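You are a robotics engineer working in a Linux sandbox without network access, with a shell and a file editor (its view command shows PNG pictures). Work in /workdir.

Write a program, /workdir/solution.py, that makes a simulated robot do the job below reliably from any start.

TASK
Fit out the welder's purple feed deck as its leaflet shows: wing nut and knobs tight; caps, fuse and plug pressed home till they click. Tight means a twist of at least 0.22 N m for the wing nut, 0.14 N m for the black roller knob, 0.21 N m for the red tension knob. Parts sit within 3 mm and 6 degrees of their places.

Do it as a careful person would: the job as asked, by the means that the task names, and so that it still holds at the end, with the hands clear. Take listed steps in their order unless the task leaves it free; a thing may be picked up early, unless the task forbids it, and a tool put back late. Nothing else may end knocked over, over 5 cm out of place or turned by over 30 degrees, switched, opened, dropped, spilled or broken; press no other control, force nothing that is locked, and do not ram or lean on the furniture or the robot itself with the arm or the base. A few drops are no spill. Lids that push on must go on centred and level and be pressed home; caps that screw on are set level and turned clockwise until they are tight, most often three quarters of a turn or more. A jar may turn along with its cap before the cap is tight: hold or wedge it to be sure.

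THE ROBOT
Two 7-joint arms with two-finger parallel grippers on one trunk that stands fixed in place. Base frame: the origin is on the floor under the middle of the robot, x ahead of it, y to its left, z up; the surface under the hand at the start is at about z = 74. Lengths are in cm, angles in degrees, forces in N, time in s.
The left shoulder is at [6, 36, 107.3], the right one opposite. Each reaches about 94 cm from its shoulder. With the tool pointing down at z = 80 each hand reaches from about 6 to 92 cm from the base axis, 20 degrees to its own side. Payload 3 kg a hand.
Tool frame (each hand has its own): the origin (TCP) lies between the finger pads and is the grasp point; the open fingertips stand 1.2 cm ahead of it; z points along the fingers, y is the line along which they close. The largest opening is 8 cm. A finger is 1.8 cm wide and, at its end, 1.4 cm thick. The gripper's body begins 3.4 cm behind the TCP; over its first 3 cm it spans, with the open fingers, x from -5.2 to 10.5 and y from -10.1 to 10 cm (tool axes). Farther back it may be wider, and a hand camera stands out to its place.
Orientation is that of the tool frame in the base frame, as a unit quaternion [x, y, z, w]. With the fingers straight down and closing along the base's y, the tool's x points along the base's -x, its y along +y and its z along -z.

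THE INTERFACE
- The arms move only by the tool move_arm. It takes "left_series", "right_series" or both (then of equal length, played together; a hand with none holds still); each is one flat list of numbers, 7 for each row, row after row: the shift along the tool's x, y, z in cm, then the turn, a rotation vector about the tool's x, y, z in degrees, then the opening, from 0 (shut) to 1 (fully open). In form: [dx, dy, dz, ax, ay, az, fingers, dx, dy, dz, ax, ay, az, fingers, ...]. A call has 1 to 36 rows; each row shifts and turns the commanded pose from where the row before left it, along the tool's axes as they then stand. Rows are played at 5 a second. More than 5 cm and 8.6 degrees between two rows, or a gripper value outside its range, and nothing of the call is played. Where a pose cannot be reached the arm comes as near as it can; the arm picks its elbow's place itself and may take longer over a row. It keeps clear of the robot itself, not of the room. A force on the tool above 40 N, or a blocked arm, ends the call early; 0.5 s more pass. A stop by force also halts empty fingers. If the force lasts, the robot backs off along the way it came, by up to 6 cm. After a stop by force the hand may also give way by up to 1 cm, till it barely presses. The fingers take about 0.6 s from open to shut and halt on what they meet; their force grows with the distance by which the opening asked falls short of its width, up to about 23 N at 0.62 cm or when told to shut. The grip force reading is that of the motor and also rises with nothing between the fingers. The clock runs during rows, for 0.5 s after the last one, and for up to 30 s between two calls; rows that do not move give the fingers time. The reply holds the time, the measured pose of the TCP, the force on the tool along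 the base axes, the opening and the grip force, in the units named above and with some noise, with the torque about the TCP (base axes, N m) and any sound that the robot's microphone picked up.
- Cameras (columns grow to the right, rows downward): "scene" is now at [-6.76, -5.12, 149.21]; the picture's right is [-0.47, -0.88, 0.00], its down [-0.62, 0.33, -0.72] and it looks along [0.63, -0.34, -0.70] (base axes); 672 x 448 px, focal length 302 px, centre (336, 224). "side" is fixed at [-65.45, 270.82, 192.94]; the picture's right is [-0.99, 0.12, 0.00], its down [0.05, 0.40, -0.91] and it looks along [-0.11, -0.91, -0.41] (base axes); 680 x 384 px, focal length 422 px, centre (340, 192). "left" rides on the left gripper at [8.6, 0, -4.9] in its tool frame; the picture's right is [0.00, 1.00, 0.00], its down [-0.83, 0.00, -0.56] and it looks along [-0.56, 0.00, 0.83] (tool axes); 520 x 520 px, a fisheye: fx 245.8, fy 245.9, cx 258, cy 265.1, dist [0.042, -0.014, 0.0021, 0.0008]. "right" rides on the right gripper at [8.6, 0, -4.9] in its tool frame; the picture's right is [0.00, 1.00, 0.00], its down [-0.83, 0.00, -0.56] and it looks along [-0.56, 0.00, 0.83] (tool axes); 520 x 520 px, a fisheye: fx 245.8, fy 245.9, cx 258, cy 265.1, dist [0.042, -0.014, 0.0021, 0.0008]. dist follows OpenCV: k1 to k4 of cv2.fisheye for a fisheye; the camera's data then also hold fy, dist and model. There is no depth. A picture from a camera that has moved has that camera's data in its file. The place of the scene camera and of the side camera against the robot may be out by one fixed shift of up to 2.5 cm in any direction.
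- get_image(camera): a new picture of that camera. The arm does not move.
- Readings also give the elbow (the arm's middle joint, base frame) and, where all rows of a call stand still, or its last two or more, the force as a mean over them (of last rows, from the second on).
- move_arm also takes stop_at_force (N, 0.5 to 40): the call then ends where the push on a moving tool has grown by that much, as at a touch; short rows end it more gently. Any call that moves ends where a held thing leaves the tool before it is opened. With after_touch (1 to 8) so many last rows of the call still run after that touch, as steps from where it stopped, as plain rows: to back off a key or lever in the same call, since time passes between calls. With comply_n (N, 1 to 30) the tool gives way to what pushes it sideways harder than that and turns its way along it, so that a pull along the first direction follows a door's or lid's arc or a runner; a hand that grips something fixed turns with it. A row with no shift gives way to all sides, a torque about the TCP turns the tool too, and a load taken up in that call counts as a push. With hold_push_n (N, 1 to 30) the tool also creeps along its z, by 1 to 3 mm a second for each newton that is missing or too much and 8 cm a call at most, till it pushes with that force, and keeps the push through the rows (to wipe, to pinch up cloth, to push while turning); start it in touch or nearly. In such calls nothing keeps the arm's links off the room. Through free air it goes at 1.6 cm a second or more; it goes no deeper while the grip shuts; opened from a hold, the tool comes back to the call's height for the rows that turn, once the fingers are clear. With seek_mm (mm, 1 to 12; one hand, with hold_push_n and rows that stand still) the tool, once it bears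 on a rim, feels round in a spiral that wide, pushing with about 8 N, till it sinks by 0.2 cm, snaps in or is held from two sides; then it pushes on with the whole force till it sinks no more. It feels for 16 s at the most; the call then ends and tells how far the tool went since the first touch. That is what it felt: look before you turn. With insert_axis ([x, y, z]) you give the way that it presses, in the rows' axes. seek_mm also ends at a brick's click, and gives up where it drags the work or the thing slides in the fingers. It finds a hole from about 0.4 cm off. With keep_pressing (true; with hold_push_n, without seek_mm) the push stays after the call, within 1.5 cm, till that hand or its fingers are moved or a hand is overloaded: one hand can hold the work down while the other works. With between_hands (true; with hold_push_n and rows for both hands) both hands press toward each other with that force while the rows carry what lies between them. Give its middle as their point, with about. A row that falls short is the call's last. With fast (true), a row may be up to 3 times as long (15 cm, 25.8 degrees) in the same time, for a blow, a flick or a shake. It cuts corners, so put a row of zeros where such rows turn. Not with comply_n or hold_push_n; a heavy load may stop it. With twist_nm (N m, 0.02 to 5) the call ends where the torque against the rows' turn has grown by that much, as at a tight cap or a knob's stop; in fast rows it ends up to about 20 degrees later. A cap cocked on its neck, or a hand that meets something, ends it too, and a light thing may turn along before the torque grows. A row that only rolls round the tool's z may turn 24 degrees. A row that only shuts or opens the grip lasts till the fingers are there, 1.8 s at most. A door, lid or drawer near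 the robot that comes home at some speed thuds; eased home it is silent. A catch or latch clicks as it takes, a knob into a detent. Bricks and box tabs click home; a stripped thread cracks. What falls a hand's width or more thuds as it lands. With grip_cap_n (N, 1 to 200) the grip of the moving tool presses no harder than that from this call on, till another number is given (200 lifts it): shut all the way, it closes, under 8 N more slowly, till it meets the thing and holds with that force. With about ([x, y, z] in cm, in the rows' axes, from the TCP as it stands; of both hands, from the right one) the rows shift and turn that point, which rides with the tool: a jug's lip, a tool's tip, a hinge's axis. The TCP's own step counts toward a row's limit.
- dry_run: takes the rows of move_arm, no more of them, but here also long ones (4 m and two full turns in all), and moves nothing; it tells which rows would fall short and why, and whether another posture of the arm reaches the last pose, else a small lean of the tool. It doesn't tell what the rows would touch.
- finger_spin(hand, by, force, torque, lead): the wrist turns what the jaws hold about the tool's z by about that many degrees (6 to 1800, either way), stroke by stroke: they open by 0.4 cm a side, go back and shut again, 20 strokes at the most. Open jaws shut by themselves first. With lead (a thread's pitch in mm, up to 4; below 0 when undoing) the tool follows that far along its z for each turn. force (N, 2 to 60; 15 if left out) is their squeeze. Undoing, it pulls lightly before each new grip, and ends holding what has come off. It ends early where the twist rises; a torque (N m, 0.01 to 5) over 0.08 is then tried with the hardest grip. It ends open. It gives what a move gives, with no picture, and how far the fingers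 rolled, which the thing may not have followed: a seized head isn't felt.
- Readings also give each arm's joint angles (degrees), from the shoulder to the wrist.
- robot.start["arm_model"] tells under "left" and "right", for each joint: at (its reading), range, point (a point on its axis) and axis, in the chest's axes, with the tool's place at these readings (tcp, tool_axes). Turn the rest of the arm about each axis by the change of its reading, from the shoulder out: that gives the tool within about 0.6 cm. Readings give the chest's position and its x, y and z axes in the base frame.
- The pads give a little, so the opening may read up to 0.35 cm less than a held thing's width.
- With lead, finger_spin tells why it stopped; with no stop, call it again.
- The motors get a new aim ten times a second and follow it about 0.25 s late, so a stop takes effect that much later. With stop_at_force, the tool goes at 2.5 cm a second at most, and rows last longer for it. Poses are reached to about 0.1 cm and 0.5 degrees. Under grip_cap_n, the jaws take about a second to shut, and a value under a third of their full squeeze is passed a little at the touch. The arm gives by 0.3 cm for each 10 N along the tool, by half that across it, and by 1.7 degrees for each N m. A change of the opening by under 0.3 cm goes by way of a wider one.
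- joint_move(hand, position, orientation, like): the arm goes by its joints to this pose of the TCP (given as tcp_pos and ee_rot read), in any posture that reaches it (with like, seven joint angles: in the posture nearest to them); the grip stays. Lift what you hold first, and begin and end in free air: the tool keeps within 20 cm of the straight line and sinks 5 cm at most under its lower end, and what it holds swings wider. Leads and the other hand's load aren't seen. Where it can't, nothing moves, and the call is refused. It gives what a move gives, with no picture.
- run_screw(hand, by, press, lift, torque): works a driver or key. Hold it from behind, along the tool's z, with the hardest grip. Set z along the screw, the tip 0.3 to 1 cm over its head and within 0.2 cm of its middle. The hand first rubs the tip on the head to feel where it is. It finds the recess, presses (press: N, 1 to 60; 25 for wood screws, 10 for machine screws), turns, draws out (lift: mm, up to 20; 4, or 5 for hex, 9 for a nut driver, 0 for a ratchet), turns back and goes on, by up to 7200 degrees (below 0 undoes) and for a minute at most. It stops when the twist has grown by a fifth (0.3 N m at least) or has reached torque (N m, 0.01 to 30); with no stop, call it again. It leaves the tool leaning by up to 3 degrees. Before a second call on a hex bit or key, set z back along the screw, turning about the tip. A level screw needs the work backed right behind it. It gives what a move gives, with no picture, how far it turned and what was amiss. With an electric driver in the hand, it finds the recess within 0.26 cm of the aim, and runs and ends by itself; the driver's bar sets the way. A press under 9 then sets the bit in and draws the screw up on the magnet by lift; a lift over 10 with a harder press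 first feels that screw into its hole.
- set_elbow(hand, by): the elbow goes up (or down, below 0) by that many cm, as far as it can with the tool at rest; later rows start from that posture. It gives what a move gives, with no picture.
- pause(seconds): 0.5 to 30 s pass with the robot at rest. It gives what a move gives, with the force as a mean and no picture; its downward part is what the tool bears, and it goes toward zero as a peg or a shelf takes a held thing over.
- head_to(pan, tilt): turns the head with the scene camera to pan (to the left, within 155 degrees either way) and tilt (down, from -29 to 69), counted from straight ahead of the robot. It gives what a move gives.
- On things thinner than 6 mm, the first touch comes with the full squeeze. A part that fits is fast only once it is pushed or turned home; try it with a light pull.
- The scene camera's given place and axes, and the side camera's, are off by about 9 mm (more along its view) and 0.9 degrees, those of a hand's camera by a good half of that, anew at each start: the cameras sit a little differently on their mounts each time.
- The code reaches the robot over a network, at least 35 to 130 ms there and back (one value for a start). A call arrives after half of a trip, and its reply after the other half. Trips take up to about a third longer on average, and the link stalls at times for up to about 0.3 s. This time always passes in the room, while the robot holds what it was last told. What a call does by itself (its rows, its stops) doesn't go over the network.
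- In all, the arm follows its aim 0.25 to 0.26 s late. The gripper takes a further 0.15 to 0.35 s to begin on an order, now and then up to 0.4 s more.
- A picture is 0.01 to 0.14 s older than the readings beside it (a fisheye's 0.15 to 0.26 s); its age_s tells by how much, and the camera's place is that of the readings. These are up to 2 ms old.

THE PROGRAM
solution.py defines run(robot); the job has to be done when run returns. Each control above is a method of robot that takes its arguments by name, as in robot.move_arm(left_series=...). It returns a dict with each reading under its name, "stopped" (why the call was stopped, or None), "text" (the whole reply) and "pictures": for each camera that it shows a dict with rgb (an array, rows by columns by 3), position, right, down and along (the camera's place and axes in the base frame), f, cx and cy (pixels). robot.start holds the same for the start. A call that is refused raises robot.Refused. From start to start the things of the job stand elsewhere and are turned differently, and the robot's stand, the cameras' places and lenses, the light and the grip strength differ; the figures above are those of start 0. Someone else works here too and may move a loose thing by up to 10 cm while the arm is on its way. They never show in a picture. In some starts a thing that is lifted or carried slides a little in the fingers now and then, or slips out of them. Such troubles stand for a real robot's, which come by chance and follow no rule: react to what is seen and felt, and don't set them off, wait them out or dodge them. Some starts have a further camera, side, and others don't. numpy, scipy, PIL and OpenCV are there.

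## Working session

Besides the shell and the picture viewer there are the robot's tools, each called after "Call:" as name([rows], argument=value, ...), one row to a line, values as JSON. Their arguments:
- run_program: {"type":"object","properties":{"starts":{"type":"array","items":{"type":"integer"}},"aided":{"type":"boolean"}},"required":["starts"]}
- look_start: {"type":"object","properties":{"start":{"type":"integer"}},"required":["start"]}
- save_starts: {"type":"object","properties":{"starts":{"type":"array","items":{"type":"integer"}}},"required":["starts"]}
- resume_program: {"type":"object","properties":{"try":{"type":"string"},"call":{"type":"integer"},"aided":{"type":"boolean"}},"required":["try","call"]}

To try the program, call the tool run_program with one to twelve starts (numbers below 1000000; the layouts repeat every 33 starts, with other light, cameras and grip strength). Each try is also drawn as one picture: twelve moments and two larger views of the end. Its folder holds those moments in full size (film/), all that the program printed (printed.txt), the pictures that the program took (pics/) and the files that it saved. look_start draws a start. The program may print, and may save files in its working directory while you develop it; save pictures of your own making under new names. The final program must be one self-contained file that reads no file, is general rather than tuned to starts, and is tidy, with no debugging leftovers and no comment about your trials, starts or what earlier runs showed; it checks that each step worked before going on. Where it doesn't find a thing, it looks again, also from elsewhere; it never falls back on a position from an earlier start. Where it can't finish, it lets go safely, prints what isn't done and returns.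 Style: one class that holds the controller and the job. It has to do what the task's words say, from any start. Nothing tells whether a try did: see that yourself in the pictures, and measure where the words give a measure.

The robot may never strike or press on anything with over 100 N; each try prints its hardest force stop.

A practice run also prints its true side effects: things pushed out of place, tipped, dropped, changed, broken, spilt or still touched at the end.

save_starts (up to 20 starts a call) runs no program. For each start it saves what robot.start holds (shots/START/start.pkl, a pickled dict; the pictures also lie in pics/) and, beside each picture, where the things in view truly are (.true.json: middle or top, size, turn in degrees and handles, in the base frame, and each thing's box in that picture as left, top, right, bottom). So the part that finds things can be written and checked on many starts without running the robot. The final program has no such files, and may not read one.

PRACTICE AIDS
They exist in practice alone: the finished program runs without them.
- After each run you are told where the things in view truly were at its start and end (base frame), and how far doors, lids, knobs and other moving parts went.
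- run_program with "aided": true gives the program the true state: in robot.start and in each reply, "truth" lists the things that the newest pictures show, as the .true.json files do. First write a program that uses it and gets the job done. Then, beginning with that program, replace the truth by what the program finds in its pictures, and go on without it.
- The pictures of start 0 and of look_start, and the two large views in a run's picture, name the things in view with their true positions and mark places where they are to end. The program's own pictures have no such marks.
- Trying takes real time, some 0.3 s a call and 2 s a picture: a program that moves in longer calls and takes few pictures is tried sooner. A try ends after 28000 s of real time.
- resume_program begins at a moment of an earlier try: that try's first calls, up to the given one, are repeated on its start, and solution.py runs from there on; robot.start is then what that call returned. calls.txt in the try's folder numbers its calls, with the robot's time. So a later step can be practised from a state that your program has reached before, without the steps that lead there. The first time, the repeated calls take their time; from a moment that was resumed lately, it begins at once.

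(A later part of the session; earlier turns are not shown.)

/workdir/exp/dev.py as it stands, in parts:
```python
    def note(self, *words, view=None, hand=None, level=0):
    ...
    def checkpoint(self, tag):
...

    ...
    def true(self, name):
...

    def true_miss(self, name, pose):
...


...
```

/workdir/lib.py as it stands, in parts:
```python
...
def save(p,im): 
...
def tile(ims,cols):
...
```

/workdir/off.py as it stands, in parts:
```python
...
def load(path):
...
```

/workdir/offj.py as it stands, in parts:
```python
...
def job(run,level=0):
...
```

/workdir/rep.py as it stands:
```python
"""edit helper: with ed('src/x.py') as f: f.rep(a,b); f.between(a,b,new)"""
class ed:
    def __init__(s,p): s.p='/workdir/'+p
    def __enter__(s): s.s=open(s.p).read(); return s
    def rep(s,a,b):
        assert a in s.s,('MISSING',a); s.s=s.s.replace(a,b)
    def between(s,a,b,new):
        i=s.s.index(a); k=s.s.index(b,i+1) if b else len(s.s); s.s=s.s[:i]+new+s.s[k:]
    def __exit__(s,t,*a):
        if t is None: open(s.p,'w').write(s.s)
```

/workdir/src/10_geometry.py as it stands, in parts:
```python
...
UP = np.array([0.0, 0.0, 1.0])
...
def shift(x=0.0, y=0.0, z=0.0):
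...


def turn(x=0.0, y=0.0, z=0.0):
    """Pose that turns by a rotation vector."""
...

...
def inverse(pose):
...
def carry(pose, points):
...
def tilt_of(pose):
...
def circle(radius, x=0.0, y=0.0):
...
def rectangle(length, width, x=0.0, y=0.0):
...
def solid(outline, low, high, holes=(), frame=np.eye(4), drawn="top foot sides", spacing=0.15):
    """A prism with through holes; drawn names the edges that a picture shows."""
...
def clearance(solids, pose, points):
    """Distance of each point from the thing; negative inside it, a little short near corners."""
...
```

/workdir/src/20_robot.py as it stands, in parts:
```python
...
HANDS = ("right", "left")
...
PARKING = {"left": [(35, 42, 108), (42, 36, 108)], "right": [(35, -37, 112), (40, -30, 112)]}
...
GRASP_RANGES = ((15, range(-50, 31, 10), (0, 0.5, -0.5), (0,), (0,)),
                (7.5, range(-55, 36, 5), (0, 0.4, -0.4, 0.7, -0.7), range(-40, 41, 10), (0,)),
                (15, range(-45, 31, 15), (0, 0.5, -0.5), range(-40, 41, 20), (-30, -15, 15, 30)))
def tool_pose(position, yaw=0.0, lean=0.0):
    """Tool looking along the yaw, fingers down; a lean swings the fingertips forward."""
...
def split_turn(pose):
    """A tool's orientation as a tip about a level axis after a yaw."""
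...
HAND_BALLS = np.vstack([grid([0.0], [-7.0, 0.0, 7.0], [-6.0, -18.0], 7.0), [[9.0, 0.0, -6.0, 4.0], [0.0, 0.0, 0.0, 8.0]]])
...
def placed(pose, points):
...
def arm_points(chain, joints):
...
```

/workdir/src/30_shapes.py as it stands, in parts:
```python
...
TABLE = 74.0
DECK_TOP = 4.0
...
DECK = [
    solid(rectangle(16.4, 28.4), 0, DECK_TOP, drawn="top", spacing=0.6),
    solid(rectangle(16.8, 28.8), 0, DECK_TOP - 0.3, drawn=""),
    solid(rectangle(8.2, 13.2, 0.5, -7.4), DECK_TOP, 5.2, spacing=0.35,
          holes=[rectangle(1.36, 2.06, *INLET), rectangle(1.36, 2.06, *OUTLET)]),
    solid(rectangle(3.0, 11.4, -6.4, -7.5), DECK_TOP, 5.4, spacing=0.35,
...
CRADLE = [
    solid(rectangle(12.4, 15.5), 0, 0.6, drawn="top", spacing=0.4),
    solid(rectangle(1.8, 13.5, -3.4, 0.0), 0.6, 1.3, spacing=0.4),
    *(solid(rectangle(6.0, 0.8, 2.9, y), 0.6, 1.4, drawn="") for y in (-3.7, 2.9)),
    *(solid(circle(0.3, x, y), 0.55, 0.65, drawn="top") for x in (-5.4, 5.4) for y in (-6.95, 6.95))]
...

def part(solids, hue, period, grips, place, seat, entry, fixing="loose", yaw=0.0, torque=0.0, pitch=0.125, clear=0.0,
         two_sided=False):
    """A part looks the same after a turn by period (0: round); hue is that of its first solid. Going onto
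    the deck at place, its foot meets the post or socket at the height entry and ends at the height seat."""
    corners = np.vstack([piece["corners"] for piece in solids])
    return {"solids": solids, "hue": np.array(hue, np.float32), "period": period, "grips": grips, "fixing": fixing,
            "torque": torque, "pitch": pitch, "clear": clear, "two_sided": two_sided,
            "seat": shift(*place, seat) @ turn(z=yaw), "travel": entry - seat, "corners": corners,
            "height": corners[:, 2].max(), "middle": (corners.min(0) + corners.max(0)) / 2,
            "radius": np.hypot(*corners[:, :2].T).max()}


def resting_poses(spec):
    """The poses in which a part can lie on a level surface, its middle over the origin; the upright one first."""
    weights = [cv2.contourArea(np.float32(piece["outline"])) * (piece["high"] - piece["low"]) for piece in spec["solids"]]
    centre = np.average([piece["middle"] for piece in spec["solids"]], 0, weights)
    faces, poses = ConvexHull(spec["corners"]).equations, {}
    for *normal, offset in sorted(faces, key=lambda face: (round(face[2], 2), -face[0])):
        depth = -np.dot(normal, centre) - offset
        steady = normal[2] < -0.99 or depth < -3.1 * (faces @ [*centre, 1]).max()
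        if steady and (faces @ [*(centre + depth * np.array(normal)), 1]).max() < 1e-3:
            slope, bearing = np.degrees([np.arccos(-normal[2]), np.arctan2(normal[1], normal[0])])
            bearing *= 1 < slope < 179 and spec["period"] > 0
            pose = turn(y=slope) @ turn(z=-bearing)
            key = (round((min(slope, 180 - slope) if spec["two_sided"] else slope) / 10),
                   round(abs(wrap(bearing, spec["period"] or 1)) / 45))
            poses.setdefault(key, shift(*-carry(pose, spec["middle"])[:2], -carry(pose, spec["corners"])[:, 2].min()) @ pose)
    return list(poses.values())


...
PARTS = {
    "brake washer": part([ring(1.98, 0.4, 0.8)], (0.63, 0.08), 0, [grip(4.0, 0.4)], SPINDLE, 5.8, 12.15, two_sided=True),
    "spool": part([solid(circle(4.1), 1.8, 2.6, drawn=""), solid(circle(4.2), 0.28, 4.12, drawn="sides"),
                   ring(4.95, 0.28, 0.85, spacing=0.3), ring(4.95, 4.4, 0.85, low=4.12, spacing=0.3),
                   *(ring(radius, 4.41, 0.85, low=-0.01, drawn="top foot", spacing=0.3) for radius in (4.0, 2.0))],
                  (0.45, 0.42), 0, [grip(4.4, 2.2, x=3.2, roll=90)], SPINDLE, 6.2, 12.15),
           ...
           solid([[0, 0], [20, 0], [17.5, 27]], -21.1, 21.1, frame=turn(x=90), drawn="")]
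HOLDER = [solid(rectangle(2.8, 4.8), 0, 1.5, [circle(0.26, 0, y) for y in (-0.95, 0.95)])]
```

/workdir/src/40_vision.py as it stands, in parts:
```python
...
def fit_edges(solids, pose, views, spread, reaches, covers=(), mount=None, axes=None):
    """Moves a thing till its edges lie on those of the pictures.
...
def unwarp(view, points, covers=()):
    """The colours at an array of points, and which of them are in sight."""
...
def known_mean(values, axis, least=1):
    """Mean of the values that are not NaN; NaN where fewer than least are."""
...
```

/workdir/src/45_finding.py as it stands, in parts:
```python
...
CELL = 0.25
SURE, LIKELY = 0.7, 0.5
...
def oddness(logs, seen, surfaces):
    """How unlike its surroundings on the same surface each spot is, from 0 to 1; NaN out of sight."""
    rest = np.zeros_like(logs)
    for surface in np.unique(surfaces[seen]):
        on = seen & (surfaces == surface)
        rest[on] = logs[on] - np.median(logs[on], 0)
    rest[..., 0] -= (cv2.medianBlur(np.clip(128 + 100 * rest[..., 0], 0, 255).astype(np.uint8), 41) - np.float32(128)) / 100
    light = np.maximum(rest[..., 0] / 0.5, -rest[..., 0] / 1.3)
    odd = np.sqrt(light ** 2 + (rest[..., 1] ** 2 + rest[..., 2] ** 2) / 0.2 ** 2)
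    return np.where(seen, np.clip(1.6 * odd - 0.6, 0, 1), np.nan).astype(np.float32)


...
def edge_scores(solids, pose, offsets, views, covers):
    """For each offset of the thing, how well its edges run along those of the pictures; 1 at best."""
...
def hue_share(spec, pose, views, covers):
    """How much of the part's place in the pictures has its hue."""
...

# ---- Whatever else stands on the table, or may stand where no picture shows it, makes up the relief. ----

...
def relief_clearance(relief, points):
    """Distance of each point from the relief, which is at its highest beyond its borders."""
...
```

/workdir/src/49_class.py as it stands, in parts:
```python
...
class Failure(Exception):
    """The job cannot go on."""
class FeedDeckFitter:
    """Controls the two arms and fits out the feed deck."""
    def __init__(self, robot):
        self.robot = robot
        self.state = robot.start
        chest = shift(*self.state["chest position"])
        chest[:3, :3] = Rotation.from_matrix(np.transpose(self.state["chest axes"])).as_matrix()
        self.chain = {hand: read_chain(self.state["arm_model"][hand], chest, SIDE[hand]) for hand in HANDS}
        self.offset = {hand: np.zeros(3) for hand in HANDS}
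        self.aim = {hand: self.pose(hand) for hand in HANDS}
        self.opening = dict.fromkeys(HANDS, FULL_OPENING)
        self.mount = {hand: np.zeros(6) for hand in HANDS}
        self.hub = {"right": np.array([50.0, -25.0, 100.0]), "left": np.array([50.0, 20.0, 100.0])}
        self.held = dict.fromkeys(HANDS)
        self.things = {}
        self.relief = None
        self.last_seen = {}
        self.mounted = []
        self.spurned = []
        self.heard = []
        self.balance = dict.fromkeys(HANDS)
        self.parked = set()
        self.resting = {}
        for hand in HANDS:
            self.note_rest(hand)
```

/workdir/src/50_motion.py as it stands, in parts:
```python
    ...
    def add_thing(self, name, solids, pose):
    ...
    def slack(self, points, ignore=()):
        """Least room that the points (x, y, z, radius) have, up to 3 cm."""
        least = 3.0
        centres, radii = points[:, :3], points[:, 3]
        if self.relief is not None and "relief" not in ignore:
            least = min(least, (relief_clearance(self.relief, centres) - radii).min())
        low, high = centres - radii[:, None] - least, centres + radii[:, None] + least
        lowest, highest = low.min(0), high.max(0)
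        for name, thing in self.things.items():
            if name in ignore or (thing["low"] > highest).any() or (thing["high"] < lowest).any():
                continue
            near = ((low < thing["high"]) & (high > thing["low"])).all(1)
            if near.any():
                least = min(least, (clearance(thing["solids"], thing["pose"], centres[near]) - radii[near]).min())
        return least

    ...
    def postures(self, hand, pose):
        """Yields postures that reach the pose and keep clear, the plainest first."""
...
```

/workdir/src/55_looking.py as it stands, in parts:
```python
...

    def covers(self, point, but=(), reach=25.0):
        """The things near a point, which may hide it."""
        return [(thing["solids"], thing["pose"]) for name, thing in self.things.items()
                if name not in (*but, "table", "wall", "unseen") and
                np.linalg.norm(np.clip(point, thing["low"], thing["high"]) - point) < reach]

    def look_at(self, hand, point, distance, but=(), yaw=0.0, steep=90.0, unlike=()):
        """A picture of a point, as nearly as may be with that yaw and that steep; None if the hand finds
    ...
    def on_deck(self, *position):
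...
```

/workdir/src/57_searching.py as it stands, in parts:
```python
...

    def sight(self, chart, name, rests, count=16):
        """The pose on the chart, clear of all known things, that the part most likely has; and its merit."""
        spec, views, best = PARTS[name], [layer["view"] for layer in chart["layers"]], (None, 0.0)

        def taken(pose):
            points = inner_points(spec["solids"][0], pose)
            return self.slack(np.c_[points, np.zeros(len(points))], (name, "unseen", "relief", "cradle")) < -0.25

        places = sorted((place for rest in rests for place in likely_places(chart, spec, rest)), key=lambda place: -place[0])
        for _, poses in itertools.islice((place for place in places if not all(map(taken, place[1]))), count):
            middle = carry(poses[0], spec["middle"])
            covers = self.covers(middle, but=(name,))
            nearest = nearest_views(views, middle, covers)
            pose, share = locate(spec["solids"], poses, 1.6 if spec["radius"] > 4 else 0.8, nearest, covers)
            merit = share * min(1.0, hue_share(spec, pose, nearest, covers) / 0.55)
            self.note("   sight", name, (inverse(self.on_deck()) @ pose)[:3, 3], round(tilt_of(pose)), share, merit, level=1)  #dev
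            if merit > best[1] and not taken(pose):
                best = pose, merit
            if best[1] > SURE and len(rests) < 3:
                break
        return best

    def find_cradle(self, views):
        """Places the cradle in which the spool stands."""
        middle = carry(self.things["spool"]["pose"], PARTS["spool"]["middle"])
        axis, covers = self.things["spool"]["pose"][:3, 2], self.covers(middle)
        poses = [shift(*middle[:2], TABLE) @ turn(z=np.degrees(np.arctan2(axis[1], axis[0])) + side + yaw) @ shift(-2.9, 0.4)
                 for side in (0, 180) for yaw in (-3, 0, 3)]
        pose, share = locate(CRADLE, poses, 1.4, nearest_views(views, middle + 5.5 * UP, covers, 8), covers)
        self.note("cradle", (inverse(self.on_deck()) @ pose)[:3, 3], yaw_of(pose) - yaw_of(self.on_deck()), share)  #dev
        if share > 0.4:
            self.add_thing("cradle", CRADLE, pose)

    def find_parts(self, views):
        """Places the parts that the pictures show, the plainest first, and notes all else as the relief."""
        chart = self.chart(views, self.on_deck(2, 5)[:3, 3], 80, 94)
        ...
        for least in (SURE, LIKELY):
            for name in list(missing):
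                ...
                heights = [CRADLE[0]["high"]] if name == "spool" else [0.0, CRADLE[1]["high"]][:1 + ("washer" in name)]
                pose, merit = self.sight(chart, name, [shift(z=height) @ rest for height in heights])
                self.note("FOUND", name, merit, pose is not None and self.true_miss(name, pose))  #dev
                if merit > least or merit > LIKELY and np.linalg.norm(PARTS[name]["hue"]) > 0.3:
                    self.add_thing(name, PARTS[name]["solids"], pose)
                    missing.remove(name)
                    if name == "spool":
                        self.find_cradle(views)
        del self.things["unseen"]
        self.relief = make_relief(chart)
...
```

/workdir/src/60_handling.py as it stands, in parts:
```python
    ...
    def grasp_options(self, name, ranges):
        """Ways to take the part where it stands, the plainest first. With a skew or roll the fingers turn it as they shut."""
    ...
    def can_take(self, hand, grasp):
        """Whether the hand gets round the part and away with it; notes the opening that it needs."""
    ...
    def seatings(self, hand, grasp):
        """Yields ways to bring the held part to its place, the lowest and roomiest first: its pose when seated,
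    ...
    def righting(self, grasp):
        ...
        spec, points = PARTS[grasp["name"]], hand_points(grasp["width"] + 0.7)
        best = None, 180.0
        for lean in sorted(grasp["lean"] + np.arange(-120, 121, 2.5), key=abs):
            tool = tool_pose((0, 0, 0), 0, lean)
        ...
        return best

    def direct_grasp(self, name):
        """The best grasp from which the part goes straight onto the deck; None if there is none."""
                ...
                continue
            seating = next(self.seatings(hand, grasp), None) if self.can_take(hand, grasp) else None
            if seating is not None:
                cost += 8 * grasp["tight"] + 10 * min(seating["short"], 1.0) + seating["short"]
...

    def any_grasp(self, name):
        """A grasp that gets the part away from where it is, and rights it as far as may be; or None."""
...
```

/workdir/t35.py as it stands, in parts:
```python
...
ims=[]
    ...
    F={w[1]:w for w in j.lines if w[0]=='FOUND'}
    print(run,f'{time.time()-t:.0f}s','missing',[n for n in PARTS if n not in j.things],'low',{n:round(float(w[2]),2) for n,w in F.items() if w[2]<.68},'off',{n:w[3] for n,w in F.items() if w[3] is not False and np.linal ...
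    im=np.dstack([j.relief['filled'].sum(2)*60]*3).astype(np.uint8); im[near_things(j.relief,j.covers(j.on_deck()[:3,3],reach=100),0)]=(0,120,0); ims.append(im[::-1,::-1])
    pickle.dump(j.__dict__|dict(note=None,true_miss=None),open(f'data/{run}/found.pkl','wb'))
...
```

View /workdir/v/a.png

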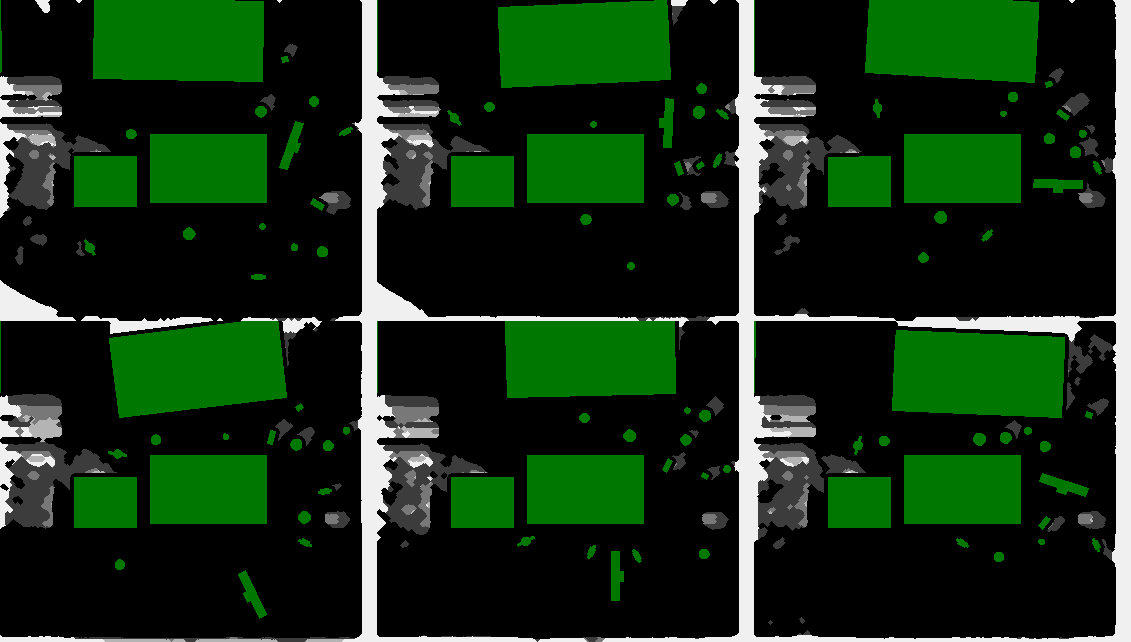

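```bash
cd /workdir && python3 - <<'E'
from rep import ed
with ed('src/49_class.py') as f:
    f.rep("        self.relief = None\n","")
with ed('src/50_motion.py') as f:
    f.rep('''        if self.relief is not None and "relief" not in ignore:
            least = min(least, (relief_clearance(self.relief, centres) - radii).min())
''','')
with ed('src/30_shapes.py') as f:
    f.between('def part(','def resting_poses','''def shape(solids, hue, period):
    """A thing to look for. Its first solid has the hue; it looks the same after a turn by period (0: round)."""
    corners = np.vstack([piece["corners"] for piece in solids])
    return {"solids": solids, "hue": np.array(hue, np.float32), "period": period, "corners": corners,
            "height": corners[:, 2].max(), "middle": (corners.min(0) + corners.max(0)) / 2,
            "radius": np.hypot(*corners[:, :2].T).max()}


def part(solids, hue, period, grips, place, seat, entry, fixing="loose", yaw=0.0, torque=0.0, pitch=0.125, clear=0.0,
         two_sided=False):
    """Going onto the deck at place, a part's foot meets the post or socket at the height entry and ends at the height
    seat. One that is screwed on needs the torque, and the fingers pass round it with the opening clear."""
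    return dict(shape(solids, hue, period), grips=grips, seat=shift(*place, seat) @ turn(z=yaw), travel=entry - seat,
                fixing=fixing, torque=torque, pitch=pitch, clear=clear, two_sided=two_sided)


''')
    f.rep('''HOLDER = [solid(rectangle(2.8, 4.8), 0, 1.5, [circle(0.26, 0, y) for y in (-0.95, 0.95)])]''','''HOLDER = shape([solid(rectangle(2.8, 4.8), 0, 1.5, [circle(0.26, 0, y) for y in (-0.95, 0.95)])], (0.19, 0.29), 180)''')
with ed('src/45_finding.py') as f:
    f.between('# ---- Whatever else',None,'''def clutter(chart, known):
    """Yields blocks, in the frame of the chart's corner, round whatever stands on it apart from the known things
    (solids, pose). Small things are taken to be as tall as the parts, large ones as the spool."""
    odd = np.nan_to_num(known_mean(np.array([layer["odd"] for layer in chart["layers"]]), 0, least=2))
    under = np.zeros(odd.shape, np.uint8)
    for solids, pose in known:
        for piece in solids:
            corners = carry(inverse(chart["corner"]) @ pose, piece["corners"])[:, 1::-1]
            cv2.fillConvexPoly(under, cv2.convexHull(np.round(corners / CELL).astype(np.int32)), 1)
    free = ndimage.distance_transform_edt(under == 0) * CELL > 1.0
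    labels, _ = ndimage.label(ndimage.binary_opening(ndimage.binary_closing(odd > 0.35, iterations=2) & free, iterations=2))
    for label in range(1, labels.max() + 1):
        cells = np.argwhere(labels == label)
        if len(cells) * CELL ** 2 > 30:
            tiles = cells // int(10 / CELL) @ [100, 1]
            pieces, height = [cells[tiles == tile] for tile in np.unique(tiles)], 10.6
        else:
            pieces, height = [cells[odd[tuple(cells.T)] > 0.75]], 3.6
        for piece in pieces:
            if len(piece) > 12:
                (x, y), (length, width), angle = cv2.minAreaRect(np.float32(piece * CELL))
                yield solid(rectangle(length + CELL, width + CELL), 0, height, frame=shift(x, y) @ turn(z=angle), drawn="")
''')
with ed('src/57_searching.py') as f:
    f.rep('''def sight(self, chart, name, rests, count=16):
        """The pose on the chart, clear of all known things, that the part most likely has; and its merit."""
        spec, views, best = PARTS[name], [layer''','''def sight(self, chart, spec, rests, count=16):
        """The pose on the chart, clear of all known things, that a thing most likely has; and its merit."""
        views, best = [layer''')
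    f.rep('''(name, "unseen", "relief", "cradle")''','''["cradle", *self.vague()]''')
    f.rep("self.covers(middle, but=(name,))","self.covers(middle)")
    f.rep('"   sight", name,','"   sight",')
    f.rep("self.sight(chart, name, [","self.sight(chart, PARTS[name], [")
    f.rep("and notes all else as the relief","and notes all else as clutter")
    f.between('        del self.things["unseen"]',None,'''        pose, merit = self.sight(chart, HOLDER, [np.eye(4)], count=4)
        self.note("holder", merit, pose is not None and (inverse(self.on_deck()) @ pose)[:3, 3])  #dev
        if merit > LIKELY:
            self.add_thing("holder", HOLDER["solids"], pose)
        del self.things["unseen"]
        chart = self.chart(views, self.on_deck(2, 5)[:3, 3], 80, 94)
        known = [(thing["solids"], thing["pose"]) for name, thing in self.things.items() if name != "table"]
        for number, block in enumerate(clutter(chart, known)):
            self.add_thing(f"clutter {number}", [block], chart["corner"])
''')
with ed('src/55_looking.py') as f:
    f.rep('''    def covers(self''','''    def vague(self):
        """The things whose true shapes are not known."""
        return [name for name in self.things if name.startswith(("unseen", "clutter"))]

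    def covers(self''')
    f.rep('''        return [(thing["solids"], thing["pose"]) for name, thing in self.things.items()
                if name not in (*but, "table", "wall", "unseen") and
                np.linalg''','''        but = (*but, "table", "wall", *self.vague())
        return [(thing["solids"], thing["pose"]) for name, thing in self.things.items()
                if name not in but and np.linalg''')
with ed('t35.py') as f:
    f.between("    im=np.dstack","    pickle","""    im=np.zeros((340,400,3),np.uint8)
    for n,t in j.things.items():
        if n in ('table',): continue
        for p in t['solids']:
            c=carry(inverse(j.on_deck())@t['pose'],p['corners']); cv2.fillConvexPoly(im,cv2.convexHull(np.int32(np.c_[55-c[:,1],44-c[:,0]]*4)),(int(c[:,2].max()*23),)*3 if 'clutter' in n else (0,120,0))
    ims.append(im)
""")
    f.rep("w[0]=='cradle'","w[0] in ('holder',)")
E
python3 t35.py -1 027_start5 027_start14 027_start15 027_start16 027_start17 027_start19
```

```text
027_start5 25s missing [] low {'yellow cap': 0.65, 'fuse': 0.59, 'green cap': 0.58} off {} [(np.float64(0.8263736263736263), array([ -7.51, -31.01,   0.  ]))]
027_start14 24s missing [] low {'fuse': 0.53} off {} [(np.float64(0.8455026455026455), array([ -7.5 , -31.01,   0.01]))]
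027_start15 22s missing [] low {'fuse': 0.65} off {} [(np.float64(0.898109243697479), array([ -7.48, -31.02,   0.01]))]
027_start16 27s missing [] low {'fuse': 0.53} off {} [(np.float64(0.8404384896467723), array([ -7.48, -31.01,  -0.02]))]
027_start17 21s missing [] low {'fuse': 0.57} off {} [(np.float64(0.8301282051282052), array([ -7.5 , -31.03,  -0.01]))]
027_start19 25s missing [] low {'spool': 0.64, 'fuse': 0.63} off {} [(np.float64(0.8358050847457628), array([ -7.49, -31.01,  -0.  ]))]
```

View /workdir/v/a.png

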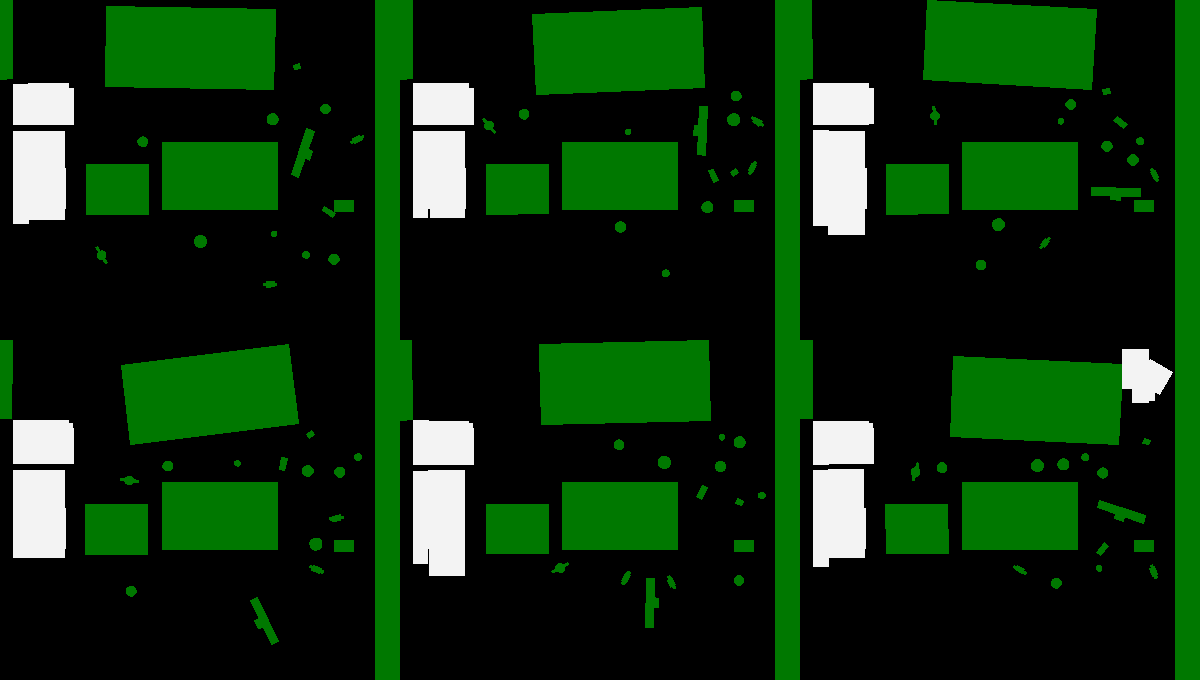

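```bash
cd /workdir && cat t15.py
```

```text
from off import *
import glob
for f in sys.argv[1:]:
  j=load(f+'/ck_surveyed.pkl'); out=[]; T=time.time()
  j.add_thing('jig',[solid(rectangle(14,60,-3.5,67.5),0,6,drawn=''),solid(rectangle(20,60,12,66.3),0,2.2,drawn='')],j.on_deck())
  w=j.things['wall']; j.add_thing('wall',w['solids'],w['pose']@shift(.1))
  for h in HANDS:
    q=next(j.postures(h,tool_pose(PARKING[h][0]))); j.resting[h]=np.vstack([arm_points(j.chain[h],q),placed(tool_pose(PARKING[h][0]),HAND_BALLS)])
  for n,spec in PARTS.items():
    t=time.time()
    g=j.direct_grasp(n); d=g is not None; g=g or j.any_grasp(n)
    if g:
        z=next(j.seatings(g['hand'],g))['short'] if d else 0
        if not (d and g['hand']=='right' and not g['lean'] and not z and not g['tight']) : out.append(f"{n[:3]}:{g['hand'][0]}{'' if d else '*'}{g['lean'] or ''}"+('s' if g['turns'] else '')+('t' if g['tight'] else '')+(f"/{z:.1f}" if z else '')+(f"({time.time()-t:.0f}s)" if time.time()-t>3 else ''))
    else: out.append(f"{n[:3]}:NONE{j.things[n]['pose'][:2,3]-j.on_deck()[:2,3]}")
    j.add_thing(n,spec['solids'],j.on_deck()@spec['seat'])
  print(f[9:],' '.join(out),round(time.time()-T),flush=True)
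```

```bash
cd /workdir && cat > t15.py <<'E'
from offj import *
for run in sys.argv[1:]:
  j=FeedDeckFitter.__new__(FeedDeckFitter); j.__dict__.update(pickle.load(open(f'data/{run}/found.pkl','rb'))); out=[]; T=time.time(); j.spurned=[]
  for h in HANDS:
    q=next(j.postures(h,tool_pose(PARKING[h][0]))); j.resting[h]=np.vstack([arm_points(j.chain[h],q),placed(tool_pose(PARKING[h][0]),HAND_BALLS)])
  for n,spec in PARTS.items():
    t=time.time()
    g=j.direct_grasp(n); d=g is not None; g=g or j.any_grasp(n)
    if g:
        z=next(j.seatings(g['hand'],g))['short'] if d else 0
        if not (d and g['hand']=='right' and not g['lean'] and not z and not g['tight']) : out.append(f"{n[:3]}:{g['hand'][0]}{'' if d else '*'}{g['lean'] or ''}"+('s' if g['turns'] else '')+('t' if g['tight'] else '')+(f"/{z:.1f}" if z else '')+(f"({time.time()-t:.0f}s)" if time.time()-t>3 else ''))
    else: out.append(f"{n[:3]}:NONE{j.things[n]['pose'][:2,3]-j.on_deck()[:2,3]}")
    j.add_thing(n,spec['solids'],j.on_deck()@spec['seat'])
  print(run[9:],' '.join(out),round(time.time()-T),flush=True)
E
python3 t15.py 027_start5 027_start14 027_start15 027_start16 027_start17 027_start19
cat > t37.py <<'E'
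from offj import *
j,V,_=job('027_start19'); ch=j.chart(V,j.on_deck(2,5)[:3,3],80,94); ims=[]
for l in ch['layers']:
    if np.isfinite(l['odd'][250:,10:70]).mean()>.3:
        ims+=[np.vstack([unwarp(l['view'],ch['points'])[0][200:,:120][::-1,::-1],np.dstack([np.nan_to_num(l['odd'],nan=.3)[200:,:120][::-1,::-1]*255]*3)])]
save('v/a.png',tile(ims,10))
E
python3 t37.py
```

```text
5 bra:r-40t(12s) spo:r*(104s) spo:r/0.5(9s) inl:r-10 out:r30t idl:r/0.2(10s) fus:r30/0.1 141
14 bra:r-50(15s) spo:r*(103s) spo:r/0.5 win:l*-50t inl:r*-50 out:r*10 idl:r/0.2(5s) fus:r/0.1 134
15 bra:r-50(14s) spo:r*(147s) spo:r/0.5(5s) out:r*20 idl:r/0.2(8s) fus:r-20/0.1 185
Still running in the background as job /tmp/bash_jobs.1000/158f2433b774 (pid 2803).
```

```bash
J=/tmp/bash_jobs.1000/158f2433b774; cat $J/stdout $J/stderr; ls $J; cat $J/rc 2>/dev/null; pgrep -af python
```

```text
5 bra:r-40t(12s) spo:r*(104s) spo:r/0.5(9s) inl:r-10 out:r30t idl:r/0.2(10s) fus:r30/0.1 141
14 bra:r-50(15s) spo:r*(103s) spo:r/0.5 win:l*-50t inl:r*-50 out:r*10 idl:r/0.2(5s) fus:r/0.1 134
15 bra:r-50(14s) spo:r*(147s) spo:r/0.5(5s) out:r*20 idl:r/0.2(8s) fus:r-20/0.1 185
16 bra:r-40t(21s) spo:r*(147s) spo:r/0.5(8s) win:l*-10 idl:r10(5s) gre:r20 fus:r20/0.1 194
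17 bra:r-50(20s) spo:r*(124s) spo:r/0.5(8s) idl:r/0.2(4s) gre:r20 fus:r/0.1 165
19 bra:r-50(10s) spo:r*(152s) spo:r/0.3(5s) col:r20 win:l inl:r*10 idl:r/0.2(10s) fus:r*s(4s) 191
pid
rc
stderr
stdout
waiter
0
```

```bash
cd /workdir && grep -h -E "TAKE spool |DONE spool \(|seating" data/027_start15/log.txt | head -5; grep -h "DONE spool (" data/027_*/log.txt; cat > t38.py <<'E'
from offj import *
j=FeedDeckFitter.__new__(FeedDeckFitter); j.__dict__.update(pickle.load(open(f'data/027_start15/found.pkl','rb'))); j.spurned=[]
for h in HANDS:
    q=next(j.postures(h,tool_pose(PARKING[h][0]))); j.resting[h]=np.vstack([arm_points(j.chain[h],q),placed(tool_pose(PARKING[h][0]),HAND_BALLS)])
j.add_thing('brake washer',PARTS['brake washer']['solids'],j.on_deck()@PARTS['brake washer']['seat'])
print(j.things['spool']['pose'])
O=j.grasp_options('spool',GRASP_RANGES[0]); print(len(O))
for case in ('as is','no clutter'):
  if case!='as is': j.things={n:t for n,t in j.things.items() if 'clutter' not in n}
  for g in O[:4]:
    for h in HANDS:
        t=time.time(); ok=j.can_take(h,g); s=[(round(split_turn(s['tool'])[1]),round(float(s['short']),1)) for s in j.seatings(h,g)] if ok else None
        print(case,h,g['lean'],round(split_turn(g['tool'])[1]),round(g['cost']),ok,s,round(time.time()-t,1))
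E
timeout 300 python3 t38.py
```

```text
[78] 144.4 seating 2.30 14.94
[90] 158.3 TAKE spool right lean 0 yaw 90.00 opening 5.60 turns False
[104] 207.0 seating 3.90 179.94
[134] 240.7 DONE spool (array([-0.06, -0.01,  0.01]), 0)
[134] 240.7 TAKE spool washer right lean 0 yaw -5.00 opening 4.80 turns False
[121] 242.8 DONE spool (array([0.05, 0.07, 0.01]), 0)
[134] 240.7 DONE spool (array([-0.06, -0.01,  0.01]), 0)
[135] 266.0 DONE spool (array([-0.04,  0.04, -0.02]), 0)
[139] 259.8 DONE spool (array([-0.02,  0.11, -0.01]), 0)
[141] 263.6 DONE spool (array([-0.  , -0.05, -0.  ]), 0)
[144] 257.6 DONE spool (array([-0.03, -0.  ,  0.  ]), 0)
[[ 0.    0.   -1.   61.53]
 [-0.   -1.   -0.    4.49]
 [-1.    0.   -0.   79.55]
 [ 0.    0.    0.    1.  ]]
270
as is right 0 -90 3 True [] 0.2
as is left 0 -90 3 True [] 0.2
as is right 0 90 3 True [] 0.2
as is left 0 90 3 True [] 0.2
as is right 0 -90 4 True [] 0.2
as is left 0 -90 4 True [] 0.2
as is right 0 -90 4 True [] 0.2
as is left 0 -90 4 True [] 0.2
no clutter right 0 -90 3 True [(0, 3.9), (15, 5.2)] 0.4
no clutter left 0 -90 3 True [(0, 3.9), (15, 5.2), (-15, 5.2)] 0.3
no clutter right 0 90 3 True [(180, 3.9), (-165, 5.2)] 0.4
no clutter left 0 90 3 True [] 0.3
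no clutter right 0 -90 4 True [(0, 3.9)] 0.5
no clutter left 0 -90 4 True [(0, 3.9), (-15, 5.2)] 0.3
no clutter right 0 -90 4 True [(0, 3.9), (15, 5.2)] 0.3
no clutter left 0 -90 4 True [(0, 3.9), (15, 5.2)] 0.3
```

View /workdir/v/a.png

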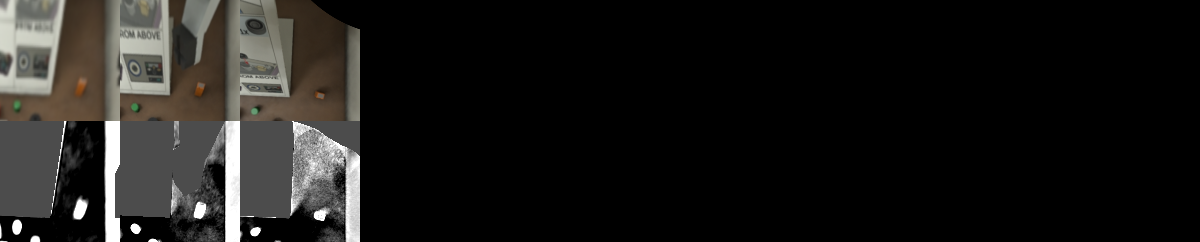

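```bash
cd /workdir && python3 - <<'E'
from rep import ed
with ed('src/45_finding.py') as f:
    f.rep('''(rest[..., 1] ** 2 + rest[..., 2] ** 2) / 0.2 ** 2)''','''(rest[..., 1] ** 2 + rest[..., 2] ** 2) / (0.17 + 3.5 * np.exp(-logs[..., 0])) ** 2)''')
    f.rep("Small things are taken to be as tall as the parts, large ones as the spool.","Small things are taken to be as tall as the parts, large ones as the deck.")
    f.rep("np.unique(tiles)], 10.6","np.unique(tiles)], 6.0")
with ed('src/60_handling.py') as f:
    f.rep('''        best = None
        for hand, grasp in itertools.product(HANDS, self.grasp_options(name, GRASP_RANGES[0])):''','''        best, tries = None, 0
        for grasp, hand in itertools.product(self.grasp_options(name, GRASP_RANGES[0]), HANDS):''')
    f.rep('''            seating = next(self.seatings(hand, grasp), None) if self.can_take(hand, grasp) else None
''','''            if tries > 60 or not self.can_take(hand, grasp):
                continue
            seating, tries = next(self.seatings(hand, grasp), None), tries + 1
''')
with ed('src/57_searching.py') as f:
    f.rep('''                    self.add_thing(name, PARTS[name]["solids"], pose)
''','''                    self.note_part(name, pose)
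''')
    f.rep('''    def find_cradle''','''    def note_part(self, name, pose):
        """Notes where a part rests. Of the spool's two faces, the one toward the robot is to go up."""
        if name == "spool" and pose[0, 2] > 0.1:
            pose = pose @ shift(z=PARTS[name]["height"]) @ turn(y=180)
        self.add_thing(name, PARTS[name]["solids"], pose)

    def find_cradle''')
    f.s+='''
    def look_round(self, point, distance, count, but=()):
        """Pictures of a point from several sides."""
        views = []
        for hand in sorted(HANDS, key=lambda hand: hand == ("left" if (inverse(self.on_deck()) @ [*point, 1])[1] < 20 else "right")):
            while len(views) < count:
                view = self.look_at(hand, point, distance, but, steep=65 if views else 85, unlike=views)
                if view is None:
                    break
                views.append(view)
        return views

    def search(self, name):
        """Looks for a part where it was last seen and then all over the table, in any pose."""
        self.checkpoint("lost " + name + str(self.robot.count))  #dev
        spec, rests = PARTS[name], resting_poses(PARTS[name])
        if name == "spool":
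            rests.append(shift(z=CRADLE[0]["high"]) @ rests[1])
        spots = [self.on_deck(x, y)[:3, 3] for x in (-22, 0, 18) for y in (-28, -8, 10, 28)]
        if name in self.last_seen:
            last = self.last_seen[name]
            spots = [last, *sorted(spots, key=lambda spot: np.linalg.norm(spot - last))]
        for spot in spots:
            place = np.r_[spot[:2], TABLE + 1 + DECK_TOP * (clearance(DECK, self.on_deck(), spot[None] * [1, 1, 0] + TABLE * UP)[0] < 0.1)]
            for distance, size in ((19, 44), (13, 14), (13, 14)):
                views = self.look_round(place, distance + spec["radius"], 2 + (size < 20))
                pose, merit = self.sight(self.chart(views, place, size, size), spec, rests) if views else (None, 0.0)
                self.note("SEARCH", name, place - self.on_deck()[:3, 3], distance, merit, pose is not None and (round(tilt_of(pose)), self.true_miss(name, pose)), self.true(name))  #dev
                if merit < 0.3:
                    break
                near = np.linalg.norm(carry(pose, spec["middle"]) - place) < 3
                if near and merit > (LIKELY if size < 20 else SURE + (tilt_of(pose) > 10)):
                    self.note_part(name, pose)
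                    return
                place = carry(pose, spec["middle"])
        raise Failure(f"the {name} is not to be found")

    def height_on_post(self, name, seat, views):
        """How far above its seat the pictures show a part, and how well it fits there."""
        spec, covers = PARTS[name], self.covers(seat[:3, 3], but=(name,))
        yaws = np.arange(0, spec["period"] or 1, 10) if spec["fixing"] == "screw" else [0]
        options = [(shift(z=height) @ seat @ turn(z=yaw)) for height in np.arange(0, spec["travel"] + 0.5, 0.1) for yaw in yaws]
        pose = max(options, key=lambda pose: edge_scores(spec["solids"], pose, np.zeros((1, 3)), views, covers)[0])
        pose, share = fit_edges(spec["solids"], pose, views, [0.04, 0.04, 0.04, 0, 0, 3], (3, 2, 1.5), covers)
        return pose[2, 3] - seat[2, 3], share * min(1.0, hue_share(spec, pose, views, covers) / 0.55)
'''
E
cat > t39.py <<'E'
from offj import *
R={}
for run in sys.argv[1:]:
    j,V,A=job(run); txt=open(f'data/{run}/log.txt').read().split('\n'); j.things={'deck':j.things['deck']}
    bytime={round(v['time'],1):v for v in A}
    for i,l in enumerate(txt):
        if ' DONE ' in l:
            n=next(n for n in sorted(PARTS,key=len,reverse=True) if 'DONE '+n in l); v=bytime.get(float(l.split()[1]))
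            if v is None: continue
            j.add_thing('deck',DECK,v['things']['deck']); seat=v['things'][n]
            h,m=j.height_on_post(n,seat,[v])
            before=[u for u in A if u['time']<v['time'] and u['held'] is None and u['things'].get('spool') is not None and np.linalg.norm(u['things'].get(n,seat)-seat)>1 and np.linalg.norm(u['camera'][:3,3]-seat[:3,3])<18][-1:]
            R.setdefault(n,[]).append(f'{h:5.2f}/{m:.2f}'+(' (%.1f/%.2f)'%j.height_on_post(n,seat,before) if before else ''))
            j.add_thing(n,PARTS[n]['solids'],seat)
for n,r in R.items(): print(f'{n:14}',*r)
E
timeout 500 python3 t39.py 027_start5 027_start15 027_start16 027_start17
```

```text
brake washer   -0.03/0.77 -0.00/0.79  0.00/0.78 -0.01/0.81
spool           0.05/0.47 (0.1/0.00)  0.02/0.61 (3.2/0.00)  0.00/0.58 (5.8/0.00)  0.04/0.51 (3.8/0.04)
spool washer    0.01/0.86 (0.0/0.00) -0.01/0.84 (0.1/0.05) -0.02/0.89 (0.0/0.00) -0.00/0.84 (0.1/0.01)
collar         -0.00/0.85 (0.4/0.24)  0.01/0.86 (0.2/0.35)  0.00/0.85 (0.2/0.18)  0.00/0.89 (0.0/0.00)
wing nut        0.01/0.71 (0.0/0.19)  0.01/0.84 (0.0/0.00) -0.00/0.78 (0.0/0.00)  0.07/0.85 (0.2/0.24)
drive roller    0.07/0.78 -0.01/0.92  0.00/0.92  0.06/0.81 (0.0/0.00)
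black knob      0.03/0.53 (0.1/0.20) -0.01/0.17 (0.0/0.00)  0.03/0.57 (0.0/0.00)  0.00/0.61 (0.1/0.17)
inlet guide     0.01/0.84 (-0.0/0.26) -0.02/0.88 (0.5/0.16)  0.02/0.74 (0.8/0.29) -0.01/0.83 (0.8/0.25)
outlet guide   -0.00/0.74 (0.0/0.00) -0.01/0.89 (0.0/0.00) -0.01/0.78 (0.8/0.00) -0.02/0.83 (-0.0/0.01)
pressure arm   -0.00/0.71 (2.0/0.41)  0.01/0.85 (1.0/0.16)  0.01/0.79 (0.7/0.15)  0.02/0.69 (1.4/0.25)
idler bearing  -0.01/0.52 (0.3/0.15) -0.00/0.58 (-0.0/0.13)  0.09/0.74 (0.2/0.27)
green cap      -0.02/0.92 (0.4/0.00) -0.02/0.80 (0.2/0.00) -0.01/0.84 (0.3/0.00)
yellow cap     -0.02/0.89 (0.1/0.00)  0.08/0.98 (0.0/0.00) -0.01/0.86 (0.1/0.00)
red knob       -0.01/0.47 (0.0/0.00) -0.02/0.80 (0.0/0.00) -0.02/0.49 (0.0/0.00)
fuse            0.01/0.65 (0.0/0.00)  0.00/0.39 (0.5/0.00) -0.00/0.51 (0.3/0.00)
plug            0.00/0.61 (0.4/0.00) -0.01/0.67 (-0.0/0.00) -0.00/0.57 (0.0/0.00)
```

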